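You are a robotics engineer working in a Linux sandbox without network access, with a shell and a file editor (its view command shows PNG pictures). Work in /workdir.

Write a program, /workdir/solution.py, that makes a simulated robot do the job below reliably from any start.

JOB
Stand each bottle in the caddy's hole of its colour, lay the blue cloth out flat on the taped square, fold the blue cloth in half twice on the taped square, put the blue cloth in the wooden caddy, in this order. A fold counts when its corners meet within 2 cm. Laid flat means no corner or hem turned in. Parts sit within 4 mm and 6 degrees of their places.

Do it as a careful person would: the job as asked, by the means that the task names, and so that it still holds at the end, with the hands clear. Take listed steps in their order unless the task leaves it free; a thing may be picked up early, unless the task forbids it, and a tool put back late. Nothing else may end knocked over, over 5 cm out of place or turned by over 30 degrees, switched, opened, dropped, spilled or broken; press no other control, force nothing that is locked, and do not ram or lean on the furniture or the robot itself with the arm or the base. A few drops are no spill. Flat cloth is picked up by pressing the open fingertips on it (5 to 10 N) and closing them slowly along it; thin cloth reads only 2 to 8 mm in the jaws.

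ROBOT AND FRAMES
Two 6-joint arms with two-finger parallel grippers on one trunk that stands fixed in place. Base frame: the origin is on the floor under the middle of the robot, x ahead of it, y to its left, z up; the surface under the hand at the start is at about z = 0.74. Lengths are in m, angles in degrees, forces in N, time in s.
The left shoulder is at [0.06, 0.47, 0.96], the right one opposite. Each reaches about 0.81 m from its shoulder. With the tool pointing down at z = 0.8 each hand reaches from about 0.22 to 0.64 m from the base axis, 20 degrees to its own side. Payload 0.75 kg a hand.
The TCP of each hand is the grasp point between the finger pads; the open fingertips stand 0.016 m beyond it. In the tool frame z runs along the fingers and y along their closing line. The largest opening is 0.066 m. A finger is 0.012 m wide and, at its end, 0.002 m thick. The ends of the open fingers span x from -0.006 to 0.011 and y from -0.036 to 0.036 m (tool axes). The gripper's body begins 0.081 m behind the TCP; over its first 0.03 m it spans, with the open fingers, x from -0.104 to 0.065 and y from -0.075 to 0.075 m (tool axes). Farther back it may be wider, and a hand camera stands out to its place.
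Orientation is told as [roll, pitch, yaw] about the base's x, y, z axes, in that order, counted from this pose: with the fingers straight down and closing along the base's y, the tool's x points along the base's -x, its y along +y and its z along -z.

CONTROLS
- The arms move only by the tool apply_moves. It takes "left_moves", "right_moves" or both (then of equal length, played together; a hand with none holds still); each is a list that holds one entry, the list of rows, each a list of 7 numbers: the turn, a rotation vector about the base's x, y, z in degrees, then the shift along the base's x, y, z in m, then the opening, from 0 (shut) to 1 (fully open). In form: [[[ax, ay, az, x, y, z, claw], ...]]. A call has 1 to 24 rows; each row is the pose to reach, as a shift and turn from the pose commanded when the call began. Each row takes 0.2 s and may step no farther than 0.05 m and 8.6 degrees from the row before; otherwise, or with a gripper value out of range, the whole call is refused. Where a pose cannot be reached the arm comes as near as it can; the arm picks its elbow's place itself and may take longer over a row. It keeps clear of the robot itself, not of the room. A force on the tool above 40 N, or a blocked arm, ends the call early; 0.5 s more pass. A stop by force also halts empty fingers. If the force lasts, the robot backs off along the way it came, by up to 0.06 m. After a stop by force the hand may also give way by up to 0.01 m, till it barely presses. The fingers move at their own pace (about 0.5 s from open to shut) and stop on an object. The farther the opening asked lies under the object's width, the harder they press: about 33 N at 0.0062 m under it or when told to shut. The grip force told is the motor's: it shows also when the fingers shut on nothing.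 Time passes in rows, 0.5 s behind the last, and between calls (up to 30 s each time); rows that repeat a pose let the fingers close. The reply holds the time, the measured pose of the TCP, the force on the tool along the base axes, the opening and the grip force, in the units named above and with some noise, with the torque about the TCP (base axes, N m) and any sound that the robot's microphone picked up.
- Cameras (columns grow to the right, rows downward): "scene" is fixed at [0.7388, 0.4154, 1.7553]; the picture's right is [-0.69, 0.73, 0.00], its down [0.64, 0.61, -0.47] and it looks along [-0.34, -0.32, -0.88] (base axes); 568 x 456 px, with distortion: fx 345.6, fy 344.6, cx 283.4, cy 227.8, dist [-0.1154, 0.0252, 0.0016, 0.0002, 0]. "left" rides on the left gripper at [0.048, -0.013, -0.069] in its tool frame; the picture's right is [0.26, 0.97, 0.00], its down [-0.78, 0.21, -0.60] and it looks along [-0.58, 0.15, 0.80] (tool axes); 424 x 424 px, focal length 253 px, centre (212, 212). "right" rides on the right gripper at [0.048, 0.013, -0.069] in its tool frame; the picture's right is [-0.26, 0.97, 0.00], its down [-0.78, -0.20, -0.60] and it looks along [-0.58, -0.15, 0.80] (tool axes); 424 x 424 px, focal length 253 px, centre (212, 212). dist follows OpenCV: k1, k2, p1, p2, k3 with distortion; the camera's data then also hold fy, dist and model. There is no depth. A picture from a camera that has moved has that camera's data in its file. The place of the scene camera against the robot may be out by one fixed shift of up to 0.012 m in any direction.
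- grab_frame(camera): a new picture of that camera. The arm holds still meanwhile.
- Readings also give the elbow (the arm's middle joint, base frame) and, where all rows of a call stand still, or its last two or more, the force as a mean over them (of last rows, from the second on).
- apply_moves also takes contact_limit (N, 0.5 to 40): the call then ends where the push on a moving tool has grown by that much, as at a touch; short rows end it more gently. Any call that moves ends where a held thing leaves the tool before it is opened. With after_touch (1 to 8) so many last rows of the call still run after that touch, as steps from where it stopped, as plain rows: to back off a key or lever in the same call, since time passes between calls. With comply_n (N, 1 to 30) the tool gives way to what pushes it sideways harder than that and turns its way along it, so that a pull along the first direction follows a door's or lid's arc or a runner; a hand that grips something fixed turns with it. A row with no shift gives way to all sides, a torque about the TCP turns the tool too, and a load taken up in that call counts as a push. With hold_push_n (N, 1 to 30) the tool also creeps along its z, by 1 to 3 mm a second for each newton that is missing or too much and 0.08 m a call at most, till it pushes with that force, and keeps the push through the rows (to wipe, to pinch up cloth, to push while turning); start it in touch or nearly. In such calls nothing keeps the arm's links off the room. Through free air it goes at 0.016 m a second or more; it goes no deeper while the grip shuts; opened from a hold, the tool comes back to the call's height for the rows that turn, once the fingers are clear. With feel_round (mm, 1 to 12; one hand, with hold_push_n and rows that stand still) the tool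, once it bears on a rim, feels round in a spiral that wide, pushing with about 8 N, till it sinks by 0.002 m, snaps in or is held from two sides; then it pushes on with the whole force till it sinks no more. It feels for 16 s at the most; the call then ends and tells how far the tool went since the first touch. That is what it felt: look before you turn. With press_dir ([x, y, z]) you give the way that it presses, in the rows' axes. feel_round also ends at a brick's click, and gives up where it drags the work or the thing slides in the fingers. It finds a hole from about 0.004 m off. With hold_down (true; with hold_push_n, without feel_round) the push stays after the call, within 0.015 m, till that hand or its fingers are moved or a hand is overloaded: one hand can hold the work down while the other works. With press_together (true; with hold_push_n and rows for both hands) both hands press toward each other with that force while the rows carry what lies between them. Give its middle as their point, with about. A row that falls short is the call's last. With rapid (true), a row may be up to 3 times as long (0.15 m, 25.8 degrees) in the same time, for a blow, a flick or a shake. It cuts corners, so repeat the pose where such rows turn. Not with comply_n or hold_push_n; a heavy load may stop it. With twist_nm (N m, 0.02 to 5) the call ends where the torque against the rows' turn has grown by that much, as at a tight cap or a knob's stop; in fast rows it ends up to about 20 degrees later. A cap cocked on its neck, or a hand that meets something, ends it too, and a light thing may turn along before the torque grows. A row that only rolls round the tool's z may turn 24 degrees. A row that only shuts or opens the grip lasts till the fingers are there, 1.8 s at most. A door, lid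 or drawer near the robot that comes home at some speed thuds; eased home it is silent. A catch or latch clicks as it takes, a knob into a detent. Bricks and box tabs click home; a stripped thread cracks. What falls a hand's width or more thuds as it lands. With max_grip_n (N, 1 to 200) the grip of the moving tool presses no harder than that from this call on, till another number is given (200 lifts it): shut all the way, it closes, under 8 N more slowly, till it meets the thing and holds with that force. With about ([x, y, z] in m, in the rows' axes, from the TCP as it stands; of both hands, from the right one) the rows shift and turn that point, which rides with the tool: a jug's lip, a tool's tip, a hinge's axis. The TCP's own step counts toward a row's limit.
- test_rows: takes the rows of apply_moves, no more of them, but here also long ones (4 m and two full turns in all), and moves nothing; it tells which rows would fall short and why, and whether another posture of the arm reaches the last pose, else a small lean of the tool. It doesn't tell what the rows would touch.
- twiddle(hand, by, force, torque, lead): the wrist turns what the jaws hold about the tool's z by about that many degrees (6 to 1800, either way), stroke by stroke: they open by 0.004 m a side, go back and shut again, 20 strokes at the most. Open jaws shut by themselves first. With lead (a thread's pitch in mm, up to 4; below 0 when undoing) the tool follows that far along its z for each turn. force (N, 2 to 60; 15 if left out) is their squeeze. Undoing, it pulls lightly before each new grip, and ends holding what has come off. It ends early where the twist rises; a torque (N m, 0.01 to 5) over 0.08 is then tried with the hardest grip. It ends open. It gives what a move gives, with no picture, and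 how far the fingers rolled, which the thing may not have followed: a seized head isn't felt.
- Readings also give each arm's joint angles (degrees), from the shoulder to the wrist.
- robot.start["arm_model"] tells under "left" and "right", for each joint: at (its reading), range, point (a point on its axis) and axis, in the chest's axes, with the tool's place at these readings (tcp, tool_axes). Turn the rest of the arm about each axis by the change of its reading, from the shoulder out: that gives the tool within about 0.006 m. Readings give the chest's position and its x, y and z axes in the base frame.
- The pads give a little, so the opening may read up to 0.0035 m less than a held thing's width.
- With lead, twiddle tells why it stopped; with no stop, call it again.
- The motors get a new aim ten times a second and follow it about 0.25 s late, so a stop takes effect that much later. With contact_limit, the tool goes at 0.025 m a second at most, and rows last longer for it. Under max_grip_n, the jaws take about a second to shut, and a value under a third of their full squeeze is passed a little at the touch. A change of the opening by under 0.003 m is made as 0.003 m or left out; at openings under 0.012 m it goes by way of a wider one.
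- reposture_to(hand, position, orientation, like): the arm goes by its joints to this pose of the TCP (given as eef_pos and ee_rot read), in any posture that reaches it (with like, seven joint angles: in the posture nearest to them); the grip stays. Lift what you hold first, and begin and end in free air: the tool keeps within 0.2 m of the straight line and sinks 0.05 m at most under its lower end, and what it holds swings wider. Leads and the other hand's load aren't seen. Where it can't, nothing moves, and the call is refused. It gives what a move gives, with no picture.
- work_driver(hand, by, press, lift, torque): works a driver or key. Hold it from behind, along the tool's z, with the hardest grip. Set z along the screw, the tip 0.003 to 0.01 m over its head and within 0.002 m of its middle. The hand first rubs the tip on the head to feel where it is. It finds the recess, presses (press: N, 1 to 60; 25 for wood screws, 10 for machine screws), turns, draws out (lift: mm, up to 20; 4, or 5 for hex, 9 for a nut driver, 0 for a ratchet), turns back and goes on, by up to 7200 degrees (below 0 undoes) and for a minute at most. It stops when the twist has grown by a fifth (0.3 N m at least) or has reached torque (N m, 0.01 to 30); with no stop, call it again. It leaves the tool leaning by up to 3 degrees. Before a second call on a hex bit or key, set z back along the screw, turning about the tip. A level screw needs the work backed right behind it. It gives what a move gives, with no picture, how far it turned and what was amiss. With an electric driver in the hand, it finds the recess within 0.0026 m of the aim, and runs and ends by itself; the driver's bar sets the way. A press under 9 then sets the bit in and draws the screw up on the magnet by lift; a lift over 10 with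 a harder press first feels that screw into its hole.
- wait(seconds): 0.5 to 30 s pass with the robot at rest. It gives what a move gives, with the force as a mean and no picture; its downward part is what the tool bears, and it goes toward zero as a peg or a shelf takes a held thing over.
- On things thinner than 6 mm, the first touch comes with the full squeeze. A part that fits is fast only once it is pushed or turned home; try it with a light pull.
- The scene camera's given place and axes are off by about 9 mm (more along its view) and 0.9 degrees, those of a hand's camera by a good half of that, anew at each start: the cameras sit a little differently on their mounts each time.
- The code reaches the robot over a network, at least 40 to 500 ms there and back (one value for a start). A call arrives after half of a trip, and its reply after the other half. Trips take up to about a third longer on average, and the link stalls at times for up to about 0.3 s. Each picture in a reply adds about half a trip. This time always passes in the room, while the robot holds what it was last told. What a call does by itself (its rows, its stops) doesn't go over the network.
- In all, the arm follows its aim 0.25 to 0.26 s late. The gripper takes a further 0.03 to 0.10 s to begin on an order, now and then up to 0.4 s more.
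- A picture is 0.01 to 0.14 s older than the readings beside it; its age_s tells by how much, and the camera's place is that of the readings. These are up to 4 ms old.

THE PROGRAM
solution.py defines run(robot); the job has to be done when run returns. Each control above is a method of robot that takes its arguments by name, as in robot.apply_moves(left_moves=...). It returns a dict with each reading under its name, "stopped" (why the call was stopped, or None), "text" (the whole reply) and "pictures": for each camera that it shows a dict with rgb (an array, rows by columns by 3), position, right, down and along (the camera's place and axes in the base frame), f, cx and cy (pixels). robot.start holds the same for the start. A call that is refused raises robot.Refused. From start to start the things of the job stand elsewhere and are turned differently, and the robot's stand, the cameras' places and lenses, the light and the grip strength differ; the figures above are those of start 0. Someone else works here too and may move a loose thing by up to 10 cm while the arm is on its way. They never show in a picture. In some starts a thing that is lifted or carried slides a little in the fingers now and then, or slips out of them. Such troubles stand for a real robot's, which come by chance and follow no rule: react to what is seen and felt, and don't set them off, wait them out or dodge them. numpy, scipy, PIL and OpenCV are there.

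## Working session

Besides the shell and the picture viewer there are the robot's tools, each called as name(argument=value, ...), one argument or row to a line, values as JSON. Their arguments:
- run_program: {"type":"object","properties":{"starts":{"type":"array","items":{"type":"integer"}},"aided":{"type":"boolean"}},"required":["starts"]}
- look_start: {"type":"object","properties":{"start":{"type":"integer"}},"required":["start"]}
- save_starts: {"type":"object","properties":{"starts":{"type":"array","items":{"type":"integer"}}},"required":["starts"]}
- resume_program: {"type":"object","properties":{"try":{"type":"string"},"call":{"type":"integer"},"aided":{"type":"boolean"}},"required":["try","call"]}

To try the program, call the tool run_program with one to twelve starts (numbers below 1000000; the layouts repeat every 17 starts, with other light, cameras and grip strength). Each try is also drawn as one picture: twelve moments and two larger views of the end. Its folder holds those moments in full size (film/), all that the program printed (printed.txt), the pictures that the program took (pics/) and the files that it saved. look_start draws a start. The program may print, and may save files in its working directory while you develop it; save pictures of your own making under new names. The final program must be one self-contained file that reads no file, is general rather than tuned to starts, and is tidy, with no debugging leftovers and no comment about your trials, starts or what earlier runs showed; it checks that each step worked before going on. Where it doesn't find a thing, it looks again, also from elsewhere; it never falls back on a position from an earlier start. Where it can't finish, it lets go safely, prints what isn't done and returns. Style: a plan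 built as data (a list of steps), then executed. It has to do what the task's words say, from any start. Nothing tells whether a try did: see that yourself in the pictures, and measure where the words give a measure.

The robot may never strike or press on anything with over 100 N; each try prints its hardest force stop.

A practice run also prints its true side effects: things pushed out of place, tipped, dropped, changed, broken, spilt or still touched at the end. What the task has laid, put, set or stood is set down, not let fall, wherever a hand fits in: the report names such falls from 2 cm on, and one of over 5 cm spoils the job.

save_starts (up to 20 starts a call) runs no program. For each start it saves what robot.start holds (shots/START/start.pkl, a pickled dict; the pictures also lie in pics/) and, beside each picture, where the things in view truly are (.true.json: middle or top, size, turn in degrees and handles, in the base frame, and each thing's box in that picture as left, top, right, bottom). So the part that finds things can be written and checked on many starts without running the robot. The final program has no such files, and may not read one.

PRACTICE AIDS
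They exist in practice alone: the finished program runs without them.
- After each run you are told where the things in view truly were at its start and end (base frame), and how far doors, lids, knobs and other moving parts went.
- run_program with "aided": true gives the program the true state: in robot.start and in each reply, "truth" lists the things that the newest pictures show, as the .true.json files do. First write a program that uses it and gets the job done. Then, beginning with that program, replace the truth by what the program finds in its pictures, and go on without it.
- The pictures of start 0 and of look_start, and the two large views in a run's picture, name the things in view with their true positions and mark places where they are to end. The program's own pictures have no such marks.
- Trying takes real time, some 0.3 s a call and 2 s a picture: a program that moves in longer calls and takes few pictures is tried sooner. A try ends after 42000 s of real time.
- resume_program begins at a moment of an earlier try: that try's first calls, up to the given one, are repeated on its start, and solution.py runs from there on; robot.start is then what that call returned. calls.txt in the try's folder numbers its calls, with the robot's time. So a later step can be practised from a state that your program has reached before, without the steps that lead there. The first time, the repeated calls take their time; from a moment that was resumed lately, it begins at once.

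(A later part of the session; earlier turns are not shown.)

```bash
cd /workdir/runs; for s in 114 115 117 118 119 121 124 130; do echo "== $s"; grep -E "^\[.*(END|   path|STOW)" -A1 055_start$s/out.txt | grep -E "END|path|excess \(2, 2\)" | cut -c1-250; done
```

```text
== 114
[317 t=635.5]    path CURVED bite 0.034
[326 t=658.9] END [[109, -275, 18], [117, -280, 6], [114, -273, 6], [108, -272, 9]] [15, 13, 10, 8, 12, 7] (array([0.131, 0.14 ]), array([0.011, 0.005, 0.004, 0.002]))
[326 t=658.9]    excess (2, 2) [3.5 2. ] fill 0.954 gaps [10.9  4.6  4.4  2. ]
== 115
[276 t=434.1]    path CURVED bite 0.034
[285 t=453.8] END [[108, -273, 6], [103, -271, 11], [100, -263, 9], [102, -262, 7]] [7, 13, 13, 9, 10, 3] (array([0.128, 0.148]), array([0.023, 0.009, 0.006, 0.004]))
[285 t=453.8]    excess (2, 2) [ 0.7 10.5] fill 0.901 gaps [22.8  8.6  5.9  3.8]
[577 t=947.1] END [[-87, 85, 5], [-90, 80, 6], [-86, 83, 10], [-79, 84, 1]] [6, 5, 9, 6, 13, 11] False
[598 t=975.5]    path STRAIGHT bite 0.034
[607 t=995.5] END [[94, -260, 11], [88, -260, 12], [90, -262, 16], [101, -267, 6]] [6, 7, 11, 5, 16, 16] (array([0.132, 0.138]), array([0.009, 0.012, 0.004, 0.003]))
[607 t=995.5]    excess (2, 2) [4.8 1. ] fill 0.938 gaps [ 9.3 11.5  4.2  2.6]
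== 117
[277 t=473.0]    path CURVED bite 0.034
[286 t=493.9] END [[117, -277, 6], [111, -273, 11], [112, -270, 9], [116, -273, 7]] [9, 9, 4, 4, 6, 5] (array([0.131, 0.139]), array([0.007, 0.007, 0.004, 0.002]))
[286 t=493.9]    excess (2, 2) [1.9 2. ] fill 0.959 gaps [6.9 6.6 4.1 2.1]
[723 t=1253.6]    path STRAIGHT bite 0.034
[732 t=1274.5] END [[82, -260, 7], [83, -255, 8], [87, -266, 11], [81, -264, 6]] [5, 9, 4, 12, 9, 8] (array([0.129, 0.14 ]), array([0.012, 0.012, 0.002, 0.004]))
[732 t=1274.5]    excess (2, 2) [1.3 0.3] fill 0.951 gaps [11.9 12.4  2.2  3.7]
== 118
[475 t=795.3]    path STRAIGHT bite 0.034
[484 t=815.8] END [[86, -261, 9], [81, -256, 6], [90, -260, 6], [96, -261, 6]] [8, 5, 10, 10, 16, 6] (array([0.142, 0.13 ]), array([0.012, 0.016, 0.009, 0.002]))
[484 t=815.8]    excess (2, 2) [1.5 5. ] fill 0.928 gaps [12.  16.4  9.1  2.4]
== 119
[276 t=470.0] END [[-77, 86, 1], [-86, 85, 8], [-87, 86, 6], [-88, 83, 5]] [11, 11, 12, 2, 4, 3] False
[297 t=500.4]    path STRAIGHT bite 0.034
[306 t=521.5] END [[90, -259, 6], [81, -255, 14], [81, -252, 12], [82, -253, 10]] [13, 13, 11, 4, 5, 2] (array([0.129, 0.14 ]), array([0.007, 0.011, 0.003, 0.002]))
[306 t=521.5]    excess (2, 2) [0.8 2.9] fill 0.951 gaps [ 7.3 11.2  3.1  2.2]
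== 121
[353 t=671.5]    path CURVED bite 0.034
[362 t=693.1] END [[111, -267, 9], [111, -268, 7], [115, -275, 6], [105, -277, 18]] [2, 9, 15, 8, 15, 16] (array([0.129, 0.139]), array([0.008, 0.006, 0.004, 0.002]))
[362 t=693.1]    excess (2, 2) [0.8 0.8] fill 0.96 gaps [8.  6.3 3.9 1.9]
[546 t=1047.1]    path STRAIGHT bite 0.034
[555 t=1069.2] END [[40, -250, 21], [43, -248, 6], [39, -246, 7], [34, -251, 12]] [15, 15, 11, 5, 11, 9] (array([0.129, 0.138]), array([0.007, 0.004, 0.003, 0.013]))
[555 t=1069.2]    excess (2, 2) [2.1 0.7] fill 0.956 gaps [ 6.7  4.3  3.  13.5]
== 124
[644 t=1094.8] END [[-85, 90, 4], [-86, 87, 1], [-69, 89, 1], [-83, 89, 5]] [4, 16, 2, 17, 5, 15] False
[665 t=1123.8]    path CURVED bite 0.034
[674 t=1144.1] END [[83, -260, 11], [92, -257, 6], [101, -266, 6], [81, -262, 12]] [11, 20, 3, 13, 13, 21] (array([0.138, 0.14 ]), array([0.01 , 0.009, 0.007, 0.005]))
[674 t=1144.1]    excess (2, 2) [10.  2.] fill 0.927 gaps [10.1  9.   7.5  5.2]
== 130
[325 t=522.1]    path CURVED bite 0.034
[334 t=541.5] END [[121, -276, 16], [117, -269, 9], [116, -270, 7], [122, -280, 6]] [11, 12, 11, 2, 12, 12] (array([0.137, 0.134]), array([0.013, 0.012, 0.005, 0.004]))
[334 t=541.5]    excess (2, 2) [ 6.  -0.2] fill 0.931 gaps [12.9 12.1  4.7  3.5]
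[487 t=792.3]    path CURVED bite 0.034
[496 t=811.8] END [[120, -284, 17], [118, -280, 9], [121, -279, 7], [123, -287, 6]] [9, 11, 12, 4, 9, 8] (array([0.138, 0.131]), array([0.011, 0.007, 0.003, 0.003]))
[496 t=811.8]    excess (2, 2) [4.1 0.4] fill 0.952 gaps [10.6  6.7  3.4  2.8]
```

```bash
cd /workdir/dev; cat m3_see_cloth.py; sed -n 286,490p m5_cloth.py
```

```text
# ---------------------------------------------------------------- seeing the cloth

CLOTH = np.array([0.256, 0.274])
HEAP_AREA, STRIDE, LAYER = 0.006, 0.002, 0.002


def blueness(view):
    """Per pixel: about 1 on the blue cloth, 0 or less on the table and the other things."""
    red, green, blue = np.moveaxis(view.log - view.grey, -1, 0)
    return np.minimum(blue - red, 2.6 * (blue - green))


def side_of(points):
    """The line through a stretch of outline, its direction from first to last, and how much it wavers."""
    line = fit_line(points)
    way = np.array([line[1], -line[0]])
    return line, way * np.sign(way @ (points[-1] - points[0]) + 1e-12), float(np.std(points @ line[:2]))


class Vertex:
    """A pointed place of an outline, with the ways along its two sides."""

    def __init__(self, points, index):
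        self.index = index
        sides = [side_of(points[(index + sign * np.arange(3, 18)) % len(points)]) for sign in (-1, 1)]
        self.ways = np.array([side[1] for side in sides])
        self.angle = (heading(self.ways[0]) - heading(self.ways[1])) % 360
        self.outward = -along(heading(self.ways[1]) + self.angle / 2)
        self.apex = crossing(sides[0][0], sides[1][0])
        self.blunt = float(np.linalg.norm(points - self.apex, axis=1).min())
        self.waver = sides[0][2] + sides[1][2]
        self.place = self.apex if self.blunt < 0.005 else points[index]

    @property
    def unlike_corner(self):
        """Below about 2 for a corner of the cloth that lies free."""
        return abs(self.angle - 88) / 15 + max(0.0, self.blunt - 0.0015) / 0.0015 + self.waver / 0.0012


class Outline:
    """The cloth's outline on the table, anticlockwise, as far as all the views agree on it."""

    def __init__(self, views, centre=(0.0, 0.0), reach=0.32, height=LAYER):
        cell = reach / 250
        run = np.arange(-250, 251) * cell
        places = at(np.asarray(centre)[:2] + np.stack(np.meshgrid(run, run), -1), height)
        blue = np.full(places.shape[:2], np.inf)
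        for view in views:
            shade, clear = np.moveaxis(view.sample(np.dstack([blueness(view), view.clear]), places), -1, 0)
            blue = np.where(clear > 0.99, np.minimum(blue, shade), blue)
        unseen = np.isinf(blue)
        unseen[[0, -1]] = unseen[:, [0, -1]] = True
        mask = cv2.morphologyEx((~unseen & (blue > 0.27)).astype(np.uint8), cv2.MORPH_CLOSE, np.ones((3, 3), np.uint8))
        contours = cv2.findContours(mask, cv2.RETR_EXTERNAL, cv2.CHAIN_APPROX_NONE)[0]
        contour = max(contours, key=cv2.contourArea, default=None)
        self.area = 0.0 if contour is None else cv2.contourArea(contour) * cell ** 2
        self.found, self.vertices = self.area > 0.0008, []
        if not self.found:
            return
        moments = cv2.moments(contour)
        self.centre = places[0, 0, :2] + cell * np.array([moments["m10"], moments["m01"]]) / moments["m00"]
        ring = gaussian_filter1d(contour[::-1, 0].astype(float), 0.0012 / cell, axis=0, mode="wrap")
        lengths = np.r_[0, np.cumsum(np.linalg.norm(np.diff(ring, axis=0), axis=1))] * cell
        ring = np.stack([np.interp(np.arange(0, lengths[-1], STRIDE), lengths, column) for column in ring.T], -1)
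        self.points = places[0, 0, :2] + cell * ring
        self.true_edge = read_pixels(cv2.dilate(unseen.astype(np.float32), np.ones((5, 5), np.uint8)), ring) < 0.01
        back, on = np.roll(self.points, 10, 0) - self.points, np.roll(self.points, -10, 0) - self.points
        angles = np.degrees(np.arctan2(back[:, 1], back[:, 0]) - np.arctan2(on[:, 1], on[:, 0])) % 360
        pointed = (angles < 145) & (angles == minimum_filter1d(angles, 19, mode="wrap"))
        pointed &= minimum_filter1d(self.true_edge, 21, mode="wrap")
        self.vertices = [Vertex(self.points, index) for index in np.flatnonzero(pointed)]

    def depth(self, place):
        """How far a place lies inside the outline; below zero outside it."""
        return cv2.pointPolygonTest(self.points.astype(np.float32) * 1000, tuple(1000 * float(x) for x in place[:2]), True) / 1000

    def hems(self):
        """(doubt, corner, corner) for the pairs of vertices that may be the two ends of one hem, anticlockwise."""
        found = []
        for first, second in permutations(self.vertices, 2):
            chord, length = second.place - first.place, dist(second.place, first.place)
            aims = abs(wrap(heading(first.ways[1]) - heading(chord))) + abs(wrap(heading(second.ways[0]) - heading(-chord)))
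            stretch = np.roll(self.points, -first.index, 0)[:(second.index - first.index) % len(self.points) + 1]
            bulge = np.abs((stretch - first.place) @ along(heading(chord) - 90)).max()
            misfit = max(0.0, CLOTH[0] - length) / 0.02 + max(0.0, length - CLOTH[1]) / 0.005
            flaws = sorted(min(vertex.unlike_corner, 5.0) for vertex in (first, second))
            doubt = aims / 18 + min(bulge, 0.04) / 0.025 + misfit + flaws[0] / 1.5 + flaws[1] / 4
            if doubt < 7.5:
                found.append((doubt, first, second))
        return found

    @cached_property
    def box(self):
        """The near right, far right, far left and near left corner of the smallest rectangle around the outline."""
        corners = cv2.boxPoints(cv2.minAreaRect(self.points.astype(np.float32) * 1000)).astype(float) / 1000
        return np.array(sorted(corners, key=lambda corner: (heading(corner - corners.mean(0)) + 180) % 360))

    @property
    def sides(self):
        """The box's length away from the robot, and across."""
        return np.linalg.norm(self.box[[1, 3]] - self.box[0], axis=1)

    @property
    def skew(self):
        return heading(self.box[1] - self.box[0])

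    @property
    def gaps(self):
        """How far the box's corners lie off the cloth."""
        return np.array([-self.depth(corner) for corner in self.box])

    def apex(self, index):
        """Where the cloth's corner at that corner of the box would be if it lay flat, and the way it points."""
        offsets, lines = self.points - self.box[index], []
        ways = unit(self.box[[index - 1, index - 3]] - self.box[index])
        for way in ways:
            run, aside = offsets @ way, np.abs(offsets @ along(heading(way) + 90))
            hem = self.points[(run > 0.04) & (run < 0.12) & (aside < 0.035)]
            if len(hem) < 10:
                return self.box[index], -unit(ways.sum(0))
            lines.append(fit_line(hem))
        return crossing(*lines), -unit(ways.sum(0))

    def flaw(self, index, view):
        """By how much the corner at that corner of the box is turned in or stands up. view: one from low across the cloth."""
        apex, outward = self.apex(index)
        blunt, low = max(0.0, -self.depth(apex)), Outline([view], apex, 0.1)
        if not low.found or not low.true_edge.any():
            return blunt
        beyond = ((low.points[low.true_edge] - apex) @ outward).max() + 0.6 * blunt
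        return max(blunt, beyond * (view.p[2] - TABLE) / ((apex - view.p[:2]) @ outward) + LAYER)

    def is_spread(self, slack):
        """Whether the outline is as long and as wide as the whole cloth, and fills its box."""
        return (np.sort(self.sides) > CLOTH - slack).all() and self.area > (0.965 - 4 * slack) * self.sides.prod()

    def is_on_square(self):
        return (np.abs(self.points).max(0) < SQUARE_HALF + 0.005).all() and abs(self.skew) < 12
        self.move(leg(0.012, rows=2, **{h: to(at(self.arms[h].pose()[0], 0.026), claw=0.0) for h in hands}))
        for pinch in pinches:  #dev
            TUNE["pics"] and (self.rig.look(pinch.hand, "up"), report_hold(pinch))  #dev
        self.check_holds(hands)
        self.misses, self.upper_ridges = 0, []

    def let_go(self, hands):
        """Opens the fingers a little and draws them off the cloth, the way they point."""
        def drawn(back, rise, more):
            return {h: to(self.arms[h].aim[0] - back * self.arms[h].pose()[1][:, 2] + rise * UP,
                          claw=(self.arms[h].opening + more) / JAW) for h in hands}

        say("   set", cloth_mm(), spread_of(), "tilt", [np.round(np.degrees(np.arcsin(self.arms[h].pose()[1][:2, 2]))).tolist() for h in hands])  #dev
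        self.move(leg(rows=2, **drawn(0, 0.002, 0.012)), leg(**{h: to() for h in hands}), leg(0.012, **drawn(0.035, 0.002, 0.012)),
                  leg(0.03, **drawn(0.05, 0.06, 0.028)), free=False)

    def heap_on_square(self, hand):
        """Carries the cloth that hangs from one hand to the square, and draws it out there."""
        mirror = [1, SIDE[hand]]
        self.move(leg(0.03, **{hand: to(at(self.arms[hand].aim[0], 0.3))}), leg(**{OTHER[hand]: resting(OTHER[hand])}),
                  leg(**{hand: to(at(np.array([-0.1, -0.05]) * mirror, 0.27), tool(-45 * SIDE[hand]))}),
                  leg(0.035, **{hand: to(at(np.array([0.03, 0.05]) * mirror, 0.05))}),
                  leg(0.03, **{hand: to(at(np.array([0.07, 0.08]) * mirror, 0.02))}))
        self.let_go([hand])

    def set_free(self):
        """Lays down what the hands still hold, and lifts them off."""
        holding = [hand for hand in HANDS if self.holds(hand)]
        places = {hand: self.arms[hand].aim[0] for hand in HANDS}
        empty = {h: to(at(places[h], max(0.14, places[h][2] - TABLE)), claw=1.0) for h in HANDS if h not in holding}
        if empty:
            self.move(leg(rows=2, **{h: to(claw=max(self.arms[h].claw, 0.5)) for h in empty}), leg(0.03, **empty))
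        if len(holding) == 1:
            self.move(leg(**{h: to(at(places[h], max(0.25, places[h][2] - TABLE))) for h in empty}), leg(**{h: resting(h) for h in empty}))
        if len(holding) == 1 and (places[holding[0]][2] > TABLE + 0.1 or (np.abs(places[holding[0]][:2]) > SQUARE_HALF).any()):
            self.heap_on_square(holding[0])
        elif holding:
            middle = np.mean([places[h][:2] for h in holding], 0)
            shift = (np.clip(middle, -0.08, 0.08) - middle) * (len(holding) - 1)
            try:
                self.move(leg(0.03, **{h: to(places[h] + np.r_[shift / 2, 0]) for h in holding}),
                          leg(0.03, **{h: to(at(places[h][:2] + shift, 0.015)) for h in holding}), free=False)
            except Stopped:
                self.let_go(holding[:1])
                raise
            self.let_go(holding)

    def draw_in(self, carry, stations, y, tilt):
        """Lets the hanging cloth down beyond the table's edge and draws it in; the edge smooths its lower corners."""
        self.check_holds(HANDS)
        return [carry.leg([TABLE_EDGE + x, y], height, 0, tilt, 0.008 + stations[-1][0] / 14) for x, height in stations]

    # Bringing it to the square.

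    def middle_pinch(self, heap, whim):
        """A pinch with both fingertips on the cloth, as near its middle as may be. whim: a shift and a turn off that."""
        spots = [spot for spot in grid(heap.centre, 0.16, 0.02) if heap.depth(spot) > 0.012]
        for spot in sorted(spots, key=lambda spot: dist(spot, heap.centre + whim[:2])):
            arm = self.arms[HANDS[int(spot[1] < 0)]]
            for turn in (0, -45, 45):
                yaw = arm.facing(spot) + whim[2] + turn
                options = self.feasible(Pinch(arm, spot, along(yaw + 90), 0.0, JAW, yaw, lean, 3) for lean in LEANS)
                if options:
                    return easiest(options)
        raise Trouble("the cloth is out of reach")

    def fetch(self):
        """Takes the cloth by its middle and lays it on the square."""
        whim = self.chance.uniform(-1, 1, 3) * [0.03, 0.03, 80] * (self.misses > 0)
        pinch = self.middle_pinch(self.find(), whim)
        for height in (0.22, 0.14):
            hand = pinch.hand
            self.move(leg(**{hand: to(at(pinch.place, height), pinch.R, 1.0), OTHER[hand]: resting(OTHER[hand])}),
                      leg(**{hand: to()}))
            heap = Outline([self.rig.look(hand)], pinch.place, 0.22)
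            if not heap.found:
                raise Trouble("the cloth is not where it was")
            pinch = self.middle_pinch(heap, whim)
        if self.misses or self.bottles.caddy.in_tray(pinch.place):
            pinch.force = FIRM_PRESS
        say("FETCH", pinch.hand, pinch.place)  #dev
        self.move(leg(**{pinch.hand: to(at(pinch.place, HOVER), pinch.R, 1.0)}))
        self.take(pinch)
        self.heap_on_square(pinch.hand)

    # Opening it up.

    def trail(self, hand):
        """Lets the cloth hang from one hand and draws it out across the square; the other hand then looks."""
        other, side = OTHER[hand], SIDE[hand]
        start, end = np.array([-0.18, -0.14 * side]), np.array([0.11, 0.17 * side])
        way = unit(end - start)
        R = tool(heading(way) - 90 * side)
        self.move(leg(**{hand: to(at((self.arms[hand].aim[0][:2] + start) / 2, 0.25)), other: resting(other)}),
                  leg(**{hand: to(at(start, HANG), R)}), leg(rows=3, **{hand: to()}),
                  leg(0.035, **{hand: to(at(end - 0.11 * way, 0.04))}), leg(0.03, **{hand: to(at(end, 0.02))}))
        self.check_holds([hand])
        self.move(leg(**{other: overlooking(other)}), leg(**{other: to()}))
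        outline = Outline([self.rig.look(other)])
        SPY.log[-1]["tag"] = "trail"  #dev
        return outline

    def tip_pinches(self, hand, vertex):
        """The pinches at a pointed place, each with how little it is liked."""
        return [(pinch.awkwardness + abs(turn) / 25 + 1.5 * (sense != SIDE[hand]), pinch) for turn, sense in product((0, -25, 25), (1, -1))
                for pinch in self.edge_pinches(hand, vertex.place, along(heading(vertex.outward) + turn), TIP_BITE, sense, vertex=vertex)]

    def first_hold(self, outline):
        """The pinch at the likeliest corner; the more often that has led nowhere, the more is left to chance."""
        doubts = {vertex: min(vertex.unlike_corner, 6.0) + self.openings ** 2 * self.chance.random() for vertex in outline.vertices}
        options = [(doubts[vertex] + cost / 2 + self.chance.random(), pinch) for vertex in sorted(doubts, key=doubts.get)[:5]
                   for hand in HANDS for cost, pinch in self.tip_pinches(hand, vertex)]
        return min(options, key=lambda option: option[0], default=(0, None))[1]

    def second_hold(self, holder, outline):
        """Where the free hand takes the trailing cloth, and how long the trail is."""
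        p, R = holder.pose()
        length = np.linalg.norm(outline.points - p[:2], axis=1).max() if outline.found else 0.0
        options = []
        for vertex in outline.vertices:
            span, flaw = dist(vertex.place, p[:2]), min(vertex.unlike_corner, 4.0) / 2
            dislike = flaw + 60 * (length - span)
            if length > 0.29:
                dislike = min(dislike + 1.5, 2 * flaw + 60 * max(0.0, span - 0.265) + 100 * max(0.0, 0.21 - span))
            if dislike < 6:
                options += [(dislike + cost / 3, pinch) for cost, pinch in self.tip_pinches(OTHER[holder.name], vertex)
                            if cdist(pinch.shape, hand_shape(p, R)).min() > 0.035]
        if not options:
            raise Trouble("the trailing cloth shows no tip to take")
        return min(options, key=lambda option: option[0])[1], length

    def open_up(self, held):
        """Passes the cloth from hand to hand by its lowest tip till both hold it far apart, and lays it out."""
        say("OPEN UP", held.hand, np.round(held.edge, 3), round(held.vertex.unlike_corner, 1))  #dev
        self.move(leg(**{OTHER[held.hand]: resting(OTHER[held.hand])}))
        self.approach(held)
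        self.take(held)
        for passes in range(4):
            second, length = self.second_hold(held.arm, self.trail(held.hand))
            report_hold(held); say("TRAIL", round(length, 3), (np.round(second.edge, 3), round(dist(second.edge, held.arm.pose()[0][:2]), 3), round(second.vertex.angle), round(second.vertex.unlike_corner, 1)))  #dev
            self.approach(second)
            try:
                self.take(second)
            except Miss:
                say("   second hold missed")  #dev
                if self.misses > 1 or passes == 3:
                    raise
                self.move(leg(0.03, **{second.hand: to(at(second.place, HOVER))}))
                continue
            if length > 0.24 or passes == 3:
                break
            self.let_go([held.hand])
            held = second
        carry = self.hang_taut(dict.fromkeys(HANDS, tool(0)), 0.36)
        self.move(*self.draw_in(carry, LONG_DRAW, 0.0, 0), carry.leg([0.11, 0], 0.03, 0), free=False)
        self.let_go(HANDS)

    def hang_taut(self, axes, widest):
        """Lets the cloth hang between both hands beyond the table's edge, and draws them apart till it is taut."""
        arms = self.arms
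        left, right = (arms[h].pose()[0][:2] for h in HANDS)
        width, turn, goal = dist(left, right) - 0.01, wrap(heading(left - right) - 90), np.array([TABLE_EDGE - 0.025, 0.0])

        def pair(middle, height, share=1.0):
            goals = {}
            for h in HANDS:
                p = at(middle + SIDE[h] * width / 2 * along(90 + (1 - share) * turn), height)
                spin = arms[h].yaw_of(at(goal), axes[h]) - arms[h].yaw_of(*arms[h].aim)
                goals[h] = to(p, between((*arms[h].aim, 0, 0), (p, axes[h], 0, 0), [share], spin)[0][1])
            return goals

        self.move(leg(0.03, **pair((left + right) / 2, 0.14, 0.0)), leg(**pair((left + right) / 4 + 0.3 * goal, 0.24, 0.5)),
                  leg(**pair(0.6 * goal, 0.3)), leg(**pair(goal, 0.29)))
        while width < widest:
            self.check_holds(HANDS)
            width += 0.012
            self.move(leg(rows=2, **pair(goal, 0.29)), free=False)
            reached = dist(*(arms[h].pose()[0] for h in HANDS))
            say("   stretch", round(width, 3), round(reached, 3), [arms[h].force.tolist() for h in HANDS], [arms[h].opening for h in HANDS])  #dev
            if reached < width - 0.009:
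                return Carry(arms.values(), 0, reached - 0.001 - width)
        return Carry(arms.values(), 0)

    def hem_pinches(self, first, second, ridge=None):
        """The best two pinches for the hem that runs anticlockwise between two corners, with how little they are liked.

        None if there are none. With a ridge they take only the upper one of two layers."""
        outward, options = along(heading(second - first) - 90), []
        for hand, (corner, other) in zip(HANDS, sorted(permutations((first, second)), key=lambda ends: -ends[0][1])):
            inward = unit(other - corner)
            edge, sense = corner + OFF_CORNER * inward, 1 if wrap(heading(outward) - heading(inward)) > 0 else -1
            if ridge:
                options.append(self.feasible(RidgePinch(self.arms[hand], edge, outward, ridge, heading(inward), lean) for lean in LEANS))
            else:
                options.append(self.edge_pinches(hand, edge, outward, HEM_BITE, sense))
        pairs = [(sum(abs(pinch.lean - 16) / 30 for pinch in pair), pair) for pair in product(*options)
                 if cdist(pair[0].shape, pair[1].shape).min() > 0.045]
        return min(pairs, key=lambda option: option[0], default=None)

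    def best_hem(self, outline):
        """The two pinches for the likeliest hem that the hands can take, or None."""
        options = []
        for doubt, first, second in sorted(outline.hems(), key=lambda hem: hem[0])[:6]:
            best = self.hem_pinches(first.place, second.place)
            say("  hem", round(doubt, 1), np.round(first.place, 3), np.round(second.place, 3), best and (round(best[0], 1), [p.lean for p in best[1]]))  #dev
```

```bash
cd /workdir/dev; cat t40.py | head -30; python3 t40.py 55:115:end 55:118:end 55:130:end 55:124:end 55:117:end 55:121:end 4 380
```

```text
from dl import *
# t40.py run:start:n,n ... cols size  -> raw pictures
ims=[]
for a in sys.argv[1:-2]:
    r,s,ns=a.split(':'); L=load(r,s)
    for n in ns.split(','):
        for e in L:
            if str(e['n'])==n or e['tag']==n:
                im=draw(e,'raw',f'{r}/{s}'); ims.append(cv2.resize(im,None,fx=2,fy=2,interpolation=cv2.INTER_CUBIC))
save(ims,int(sys.argv[-2]),int(sys.argv[-1]))
```

```bash
cd /workdir/runs; grep -h -A7 "UNFOLD" 055_start*/out.txt | grep -E "UNFOLD|shut|hold" | cut -c1-170 | head -70
```

```text
[492 t=1002.5] UNFOLD [[-0.076, 0.107], [-0.149, -0.129]] [16, 32]
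[508 t=1032.2] UNFOLD [[-0.085, 0.108], [-0.14, -0.133]] [16, 32]
[423 t=687.0] UNFOLD [[-0.056, 0.114], [-0.153, -0.107]] [32, 16]
[439 t=711.3] UNFOLD [[-0.068, 0.115], [-0.153, -0.109]] [32, 16]
[329 t=590.2] UNFOLD [[-0.06, 0.114], [-0.155, -0.111]] [32, 16]
[347 t=619.1] UNFOLD [[-0.064, 0.115], [-0.165, -0.107]] [32, 16]
[194 t=324.0] UNFOLD [[-0.045, 0.122], [-0.156, -0.12]] [24, 16]
[620 t=1109.2] UNFOLD [[-0.06, 0.119], [-0.159, -0.121]] [24, 16]
[636 t=1135.9] UNFOLD [[-0.059, 0.12], [-0.158, -0.116]] [16, 24]
[281 t=462.8] UNFOLD [[-0.064, 0.116], [-0.154, -0.116]] [16, 32]
[296 t=485.6] UNFOLD [[-0.059, 0.112], [-0.163, -0.11]] [24, 24]
[305 t=504.6]    shut left lean 24 op 0.0 grip 3.7 off [ 1.7 -0.9  4.4] slid [-2.2 -1.1] F 9.4 11.8
[375 t=621.6] UNFOLD [[-0.068, 0.121], [-0.152, -0.114]] [16, 32]
[391 t=649.8] UNFOLD [[-0.076, 0.126], [-0.158, -0.112]] [16, 24]
[546 t=915.6] UNFOLD [[-0.067, 0.112], [-0.156, -0.12]] [16, 32]
[565 t=944.1] UNFOLD [[-0.076, 0.115], [-0.165, -0.114]] [24, 24]
[333 t=543.8] UNFOLD [[-0.069, 0.119], [-0.157, -0.112]] [32, 16]
[352 t=576.6] UNFOLD [[-0.08, 0.123], [-0.162, -0.106]] [32, 16]
[557 t=932.0] UNFOLD [[-0.061, 0.122], [-0.157, -0.124]] [24, 16]
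```

View /workdir/tmp/sheet.png

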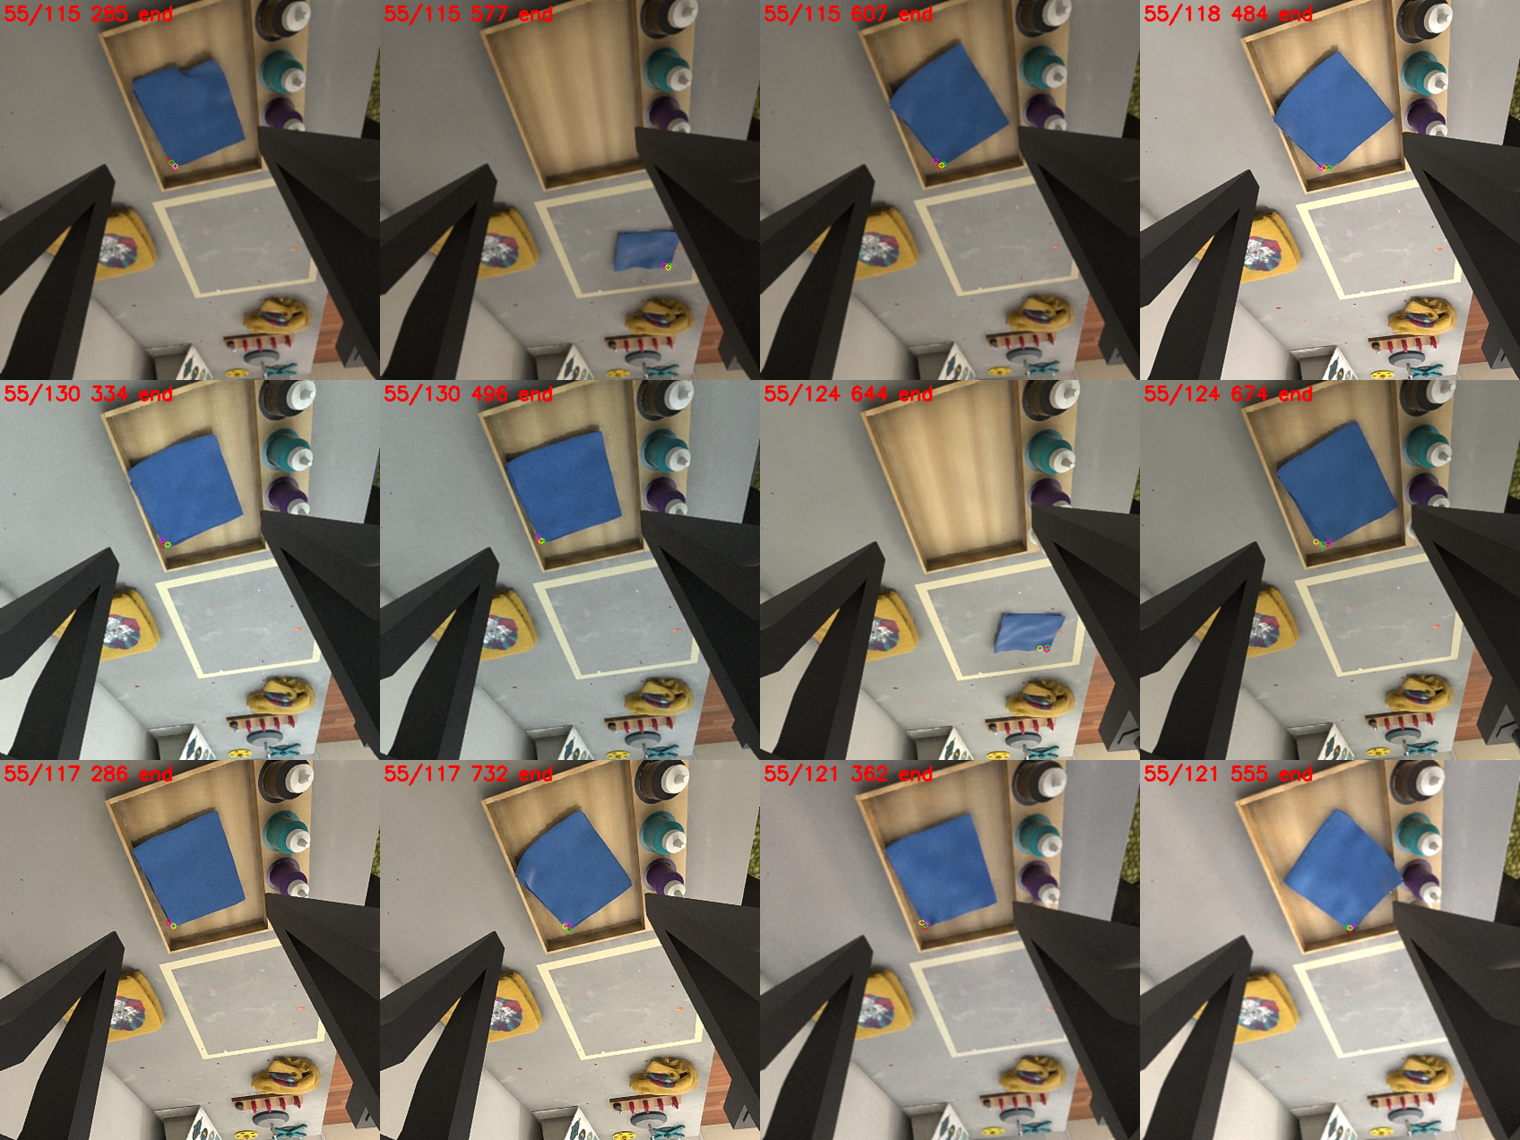

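```bash
cd /workdir/runs; for s in 114 115 116 119 123 124; do echo == $s; awk '/UNFOLD/{c=22} c>0{print; c--}' 055_start$s/out.txt | grep -E "UNFOLD|  shut|hold|SURVEY|reshut|TROUBLE" | cut -c1-190 | head -14; done
```

```text
== 114
[492 t=1002.5] UNFOLD [[-0.076, 0.107], [-0.149, -0.129]] [16, 32]
[503 t=1023.2]    shut left lean 16 op 0.0 grip 20.2 off [ 1.9 -1.8  2.2] slid [ 0.4 -1.3] F 10.2 7.9
[503 t=1023.2]    shut right lean 32 op 2.3 grip 17.2 off [2.8 4.  4.5] slid [-1.1  1. ] F 10.1 9.6
[508 t=1032.2] SURVEY open 0.49 [[-87, 111, 7], [-83, 109, 1], [-142, -137, 5], [-139, -120, 2]] area 0.46 [[138, 254], -15, [12, 11, 4, 5]]
[508 t=1032.2] UNFOLD [[-0.085, 0.108], [-0.14, -0.133]] [16, 32]
[522 t=1059.0]    shut left lean 16 op 0.0 grip 25.8 off [ 2.8 -2.7  2.2] slid [-3.5  3.1] F 11.8 4.5
[522 t=1059.0]    shut right lean 32 op 2.3 grip 16.7 off [3.4 3.1 4.4] slid [-1.1 -1.5] F 9.7 12.7
[527 t=1068.0] SURVEY open 0.5 [[-60, 110, 6], [-58, 107, 1], [-151, -130, 1], [-156, -127, 1]] area 0.47 [[138, 259], -24, [11, 12, 3, 6]]
== 115
[423 t=687.0] UNFOLD [[-0.056, 0.114], [-0.153, -0.107]] [32, 16]
[432 t=700.6]    reshut [0.0022, 0.0088]
[433 t=701.8]    reshut [0.0022, 0.0088]
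[434 t=703.0]    reshut [0.0022, 0.0085]
[434 t=703.0]    shut left lean 32 op 2.2 grip 16.7 off [ 2.6 -3.2  5. ] slid [-2.9 -1.3] F 13.9 10.4
[434 t=703.0]    shut right lean 16 op 8.5 grip 16.7 off [2.7 3.5 3. ] slid [-2.1 -1.8] F 13.5 4.2
[439 t=711.3] SURVEY open 0.5 [[-54, 121, 9], [-71, 118, 6], [-157, -112, 14], [-156, -109, 1]] area 0.48 [[136, 260], -20, [8, 5, 8, 14]]
[439 t=711.3] UNFOLD [[-0.068, 0.115], [-0.153, -0.109]] [32, 16]
[448 t=725.5]    shut left lean 32 op 2.5 grip 17.8 off [ 2.2 -1.6  4.8] slid [-1.8 -2.1] F 13.0 15.8
[448 t=725.5]    shut right lean 16 op 2.5 grip 17.2 off [2.9 2.2 3.1] slid [-2.8  0. ] F 11.5 13.6
[450 t=726.8]    hold left op 2.5 grip 17.4 corners at [49, 34, 200, 202]
[451 t=726.8]    hold right op 2.5 grip 17.1 corners at [213, 192, 39, 41]
[461 t=744.8] SURVEY open 0.84 [[-102, 136, 12], [66, 85, 22], [131, -137, 18], [-125, -115, 1]] area 0.82 [[258, 254], -5, [7, 4, 65, 8]]
== 116
[329 t=590.2] UNFOLD [[-0.06, 0.114], [-0.155, -0.111]] [32, 16]
[340 t=607.8]    reshut [0.0087, 0.0]
[341 t=609.2]    reshut [0.0087, 0.0]
[342 t=610.5]    reshut [0.0087, 0.0]
[342 t=610.5]    shut left lean 32 op 8.7 grip 14.9 off [ 2.7 -2.4  4.1] slid [ 0.6 -2.4] F 12.5 6.7
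[342 t=610.5]    shut right lean 16 op 0.0 grip 23.9 off [1.3 1.9 2.2] slid [0.4 2.6] F 11.0 5.0
[347 t=619.1] SURVEY open 0.51 [[-170, -110, 1], [-167, -105, 8], [-65, 121, 13], [-58, 113, 10]] area 0.48 [[136, 256], -24, [7, 3, 14, 8]]
[347 t=619.1] UNFOLD [[-0.064, 0.115], [-0.165, -0.107]] [32, 16]
[357 t=636.8]    shut left lean 32 op 2.5 grip 15.8 off [ 1.6 -2.4  4.4] slid [-0.3 -2.3] F 13.0 11.3
[357 t=636.8]    shut right lean 16 op 2.8 grip 15.7 off [1.1 2.4 2.2] slid [1.3 1.9] F 12.8 12.2
[359 t=638.1]    hold left op 2.5 grip 15.9 corners at [196, 182, 40, 32]
[360 t=638.1]    hold right op 2.8 grip 16.2 corners at [40, 20, 198, 191]
[370 t=657.0] SURVEY open 0.47 [[83, -111, 7], [135, -91, 20], [84, 132, 15], [-57, -8, 14]] area 0.43 [[176, 247], 5, [59, 14, 2, 63]]
== 119
[194 t=324.0] UNFOLD [[-0.045, 0.122], [-0.156, -0.12]] [24, 16]
[204 t=338.9]    shut left lean 24 op 2.0 grip 16.0 off [ 2.3 -1.9  3.2] slid [-1.  -0.4] F 9.0 11.1
[204 t=338.9]    shut right lean 16 op 2.2 grip 15.3 off [1.2 1.1 3.4] slid [-0.6  1.1] F 9.8 13.9
[206 t=340.2]    hold left op 2.0 grip 16.4 corners at [49, 237, 225, 37]
[207 t=340.2]    hold right op 2.2 grip 16.4 corners at [231, 50, 34, 228]
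[216 t=358.1] SURVEY open 1.0 [[-158, 110, 1], [-121, -161, 1], [130, -126, 7], [93, 140, 12]] area 0.97 [[257, 274], 8, [5, 4, 7, 8]]
[620 t=1109.2] UNFOLD [[-0.06, 0.119], [-0.159, -0.121]] [24, 16]
[630 t=1126.0]    reshut [0.0051, 0.0024]
[631 t=1127.9]    shut left lean 24 op 4.4 grip 15.3 off [ 2.4 -1.1  3.6] slid [ 0.3 -1. ] F 11.3 9.7
[631 t=1127.9]    shut right lean 16 op 2.4 grip 16.6 off [1.6 0.5 3. ] slid [-0.5  1.2] F 14.5 10.0
[636 t=1135.9] SURVEY open 0.51 [[-164, -119, 4], [-60, 123, 5], [-39, 122, 17], [-158, -113, 14]] area 0.47 [[128, 276], -23, [9, 17, 5, 10]]
[636 t=1135.9] UNFOLD [[-0.059, 0.12], [-0.158, -0.116]] [16, 24]
[648 t=1155.7]    shut left lean 16 op 2.9 grip 16.1 off [ 0.9 -0.1  2.7] slid [-0.2 -2.6] F 13.9 11.3
[648 t=1155.7]    shut right lean 24 op 2.0 grip 15.6 off [3.2 4.4 3.7] slid [-3.6 -3.9] F 11.5 4.9
== 123
[281 t=462.8] UNFOLD [[-0.064, 0.116], [-0.154, -0.116]] [16, 32]
[291 t=477.7]    shut left lean 16 op 0.0 grip 14.5 off [ 1.7 -1.7  3.7] slid [-2.9 -0. ] F 11.8 15.7
[291 t=477.7]    shut right lean 32 op 2.1 grip 17.1 off [1.6 2.6 4.7] slid [-0.8  0.3] F 12.7 14.0
[296 t=485.6] SURVEY open 0.51 [[-168, -111, 8], [-164, -113, 4], [-60, 117, 1], [-61, 116, 2]] area 0.48 [[136, 256], -26, [5, 7, 4, 8]]
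[296 t=485.6] UNFOLD [[-0.059, 0.112], [-0.163, -0.11]] [24, 24]
[305 t=504.6]    shut left lean 24 op 0.0 grip 3.7 off [ 1.7 -0.9  4.4] slid [-2.2 -1.1] F 9.4 11.8
[305 t=504.6]    shut right lean 24 op 2.4 grip 17.8 off [0.6 2.3 4. ] slid [1.5 0.5] F 10.4 10.2
[310 t=512.6] SURVEY open 0.51 [[-178, -108, 7], [-172, -113, 5], [-73, 123, 1], [-73, 122, 3]] area 0.48 [[138, 257], -24, [4, 6, 3, 5]]
[375 t=621.6] UNFOLD [[-0.068, 0.121], [-0.152, -0.114]] [16, 32]
[386 t=642.0]    shut left lean 16 op 0.0 grip 5.4 off [ 3.6 -2.3  3.9] slid [-0.9 -0.1] F 12.9 16.3
[386 t=642.0]    shut right lean 32 op 0.0 grip 26.1 off [2.2 2.4 4.6] slid [-1.3  3.1] F 12.6 13.9
[391 t=649.8] SURVEY open 0.51 [[-164, -113, 4], [-164, -112, 6], [-76, 128, 3], [-77, 129, 1]] area 0.48 [[136, 258], -20, [7, 16, 7, 5]]
[391 t=649.8] UNFOLD [[-0.076, 0.126], [-0.158, -0.112]] [16, 24]
[402 t=667.0]    shut left lean 16 op 0.0 grip 25.6 off [ 0.9 -0.7  3.9] slid [-0.9 -1.8] F 12.8 13.2
== 124
[333 t=543.8] UNFOLD [[-0.069, 0.119], [-0.157, -0.112]] [32, 16]
[345 t=561.5]    reshut [0.0109, 0.0023]
[346 t=562.8]    reshut [0.0105, 0.0023]
[347 t=564.0]    reshut [0.0105, 0.0023]
[347 t=564.0]    shut left lean 32 op 10.5 grip 13.7 off [ 3.3 -2.6  4.4] slid [-1.3 -1.7] F 12.3 7.8
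[347 t=564.0]    shut right lean 16 op 2.3 grip 17.2 off [ 1.1 -0.1  1.6] slid [-0.7  2. ] F 11.8 3.5
[352 t=576.6] SURVEY open 0.48 [[-169, -111, 1], [-157, -94, 11], [-83, 126, 1], [-76, 121, 2]] area 0.45 [[134, 251], -18, [7, 16, 12, 8]]
[352 t=576.6] UNFOLD [[-0.08, 0.123], [-0.162, -0.106]] [32, 16]
[362 t=593.3]    shut left lean 32 op 2.3 grip 17.3 off [ 1.5 -1.9  4.5] slid [ 1.5 -0.8] F 12.8 11.5
[362 t=593.3]    shut right lean 16 op 2.7 grip 16.5 off [0.9 0.1 1.9] slid [ 0.6 -0.6] F 12.4 13.3
[364 t=594.6]    hold left op 2.3 grip 17.5 corners at [216, 198, 40, 43]
[365 t=594.6]    hold right op 2.7 grip 16.5 corners at [62, 30, 203, 212]
[375 t=613.3] SURVEY open 0.85 [[-134, -123, 2], [82, -120, 11], [54, 116, 15], [-121, 129, 2]] area 0.83 [[242, 252], -1, [3, 4, 14, 11]]
[557 t=932.0] UNFOLD [[-0.061, 0.122], [-0.157, -0.124]] [24, 16]
```

```bash
cd /workdir/runs; for s in 114 115 116 117 118 119 120 121 124 130; do grep -E "   draw|   arch|   hang|   dip|   set|reshut|FOLD 2" 055_start$s/out.txt | awk '/FOLD 2/{on=1; printf "\n%s %s ", "'$s'", $1} on&&/draw/{printf "draw %s ", $4} on&&/reshut/{printf "re%s ", $4} on&&/arch/{printf "arch %s ", $4} on&&/ dip/{printf "DIP "} on&&/ hang/{match($0,/\[[0-9, ]*\]$/); printf "hang %s ", substr($0,RSTART,RLENGTH)} on&&/ set/{match($0,/\] \[[0-9, ]*\] tilt/); printf "set %s", substr($0,RSTART+2,RLENGTH-7); on=0}'; done; echo; cd /workdir/dev; python3 t40.py 55:119:open,shut,hang 55:120:open,shut,hang 6 280
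```

```text
114 [272 set 
115 [229 set 
115 [542 set 
116 [216 set 
116 [456 set 
116 [641 set 
117 [227 set 
117 [487 set 
117 [674 set 
118 [429 set 
119 [239 set 
119 [436 set 
120 [270 set 
120 [429 set 
120 [601 set 
121 [306 set 
121 [495 set 
124 [422 set 
124 [606 set 
130 [278 set 
130 [438 set 
```

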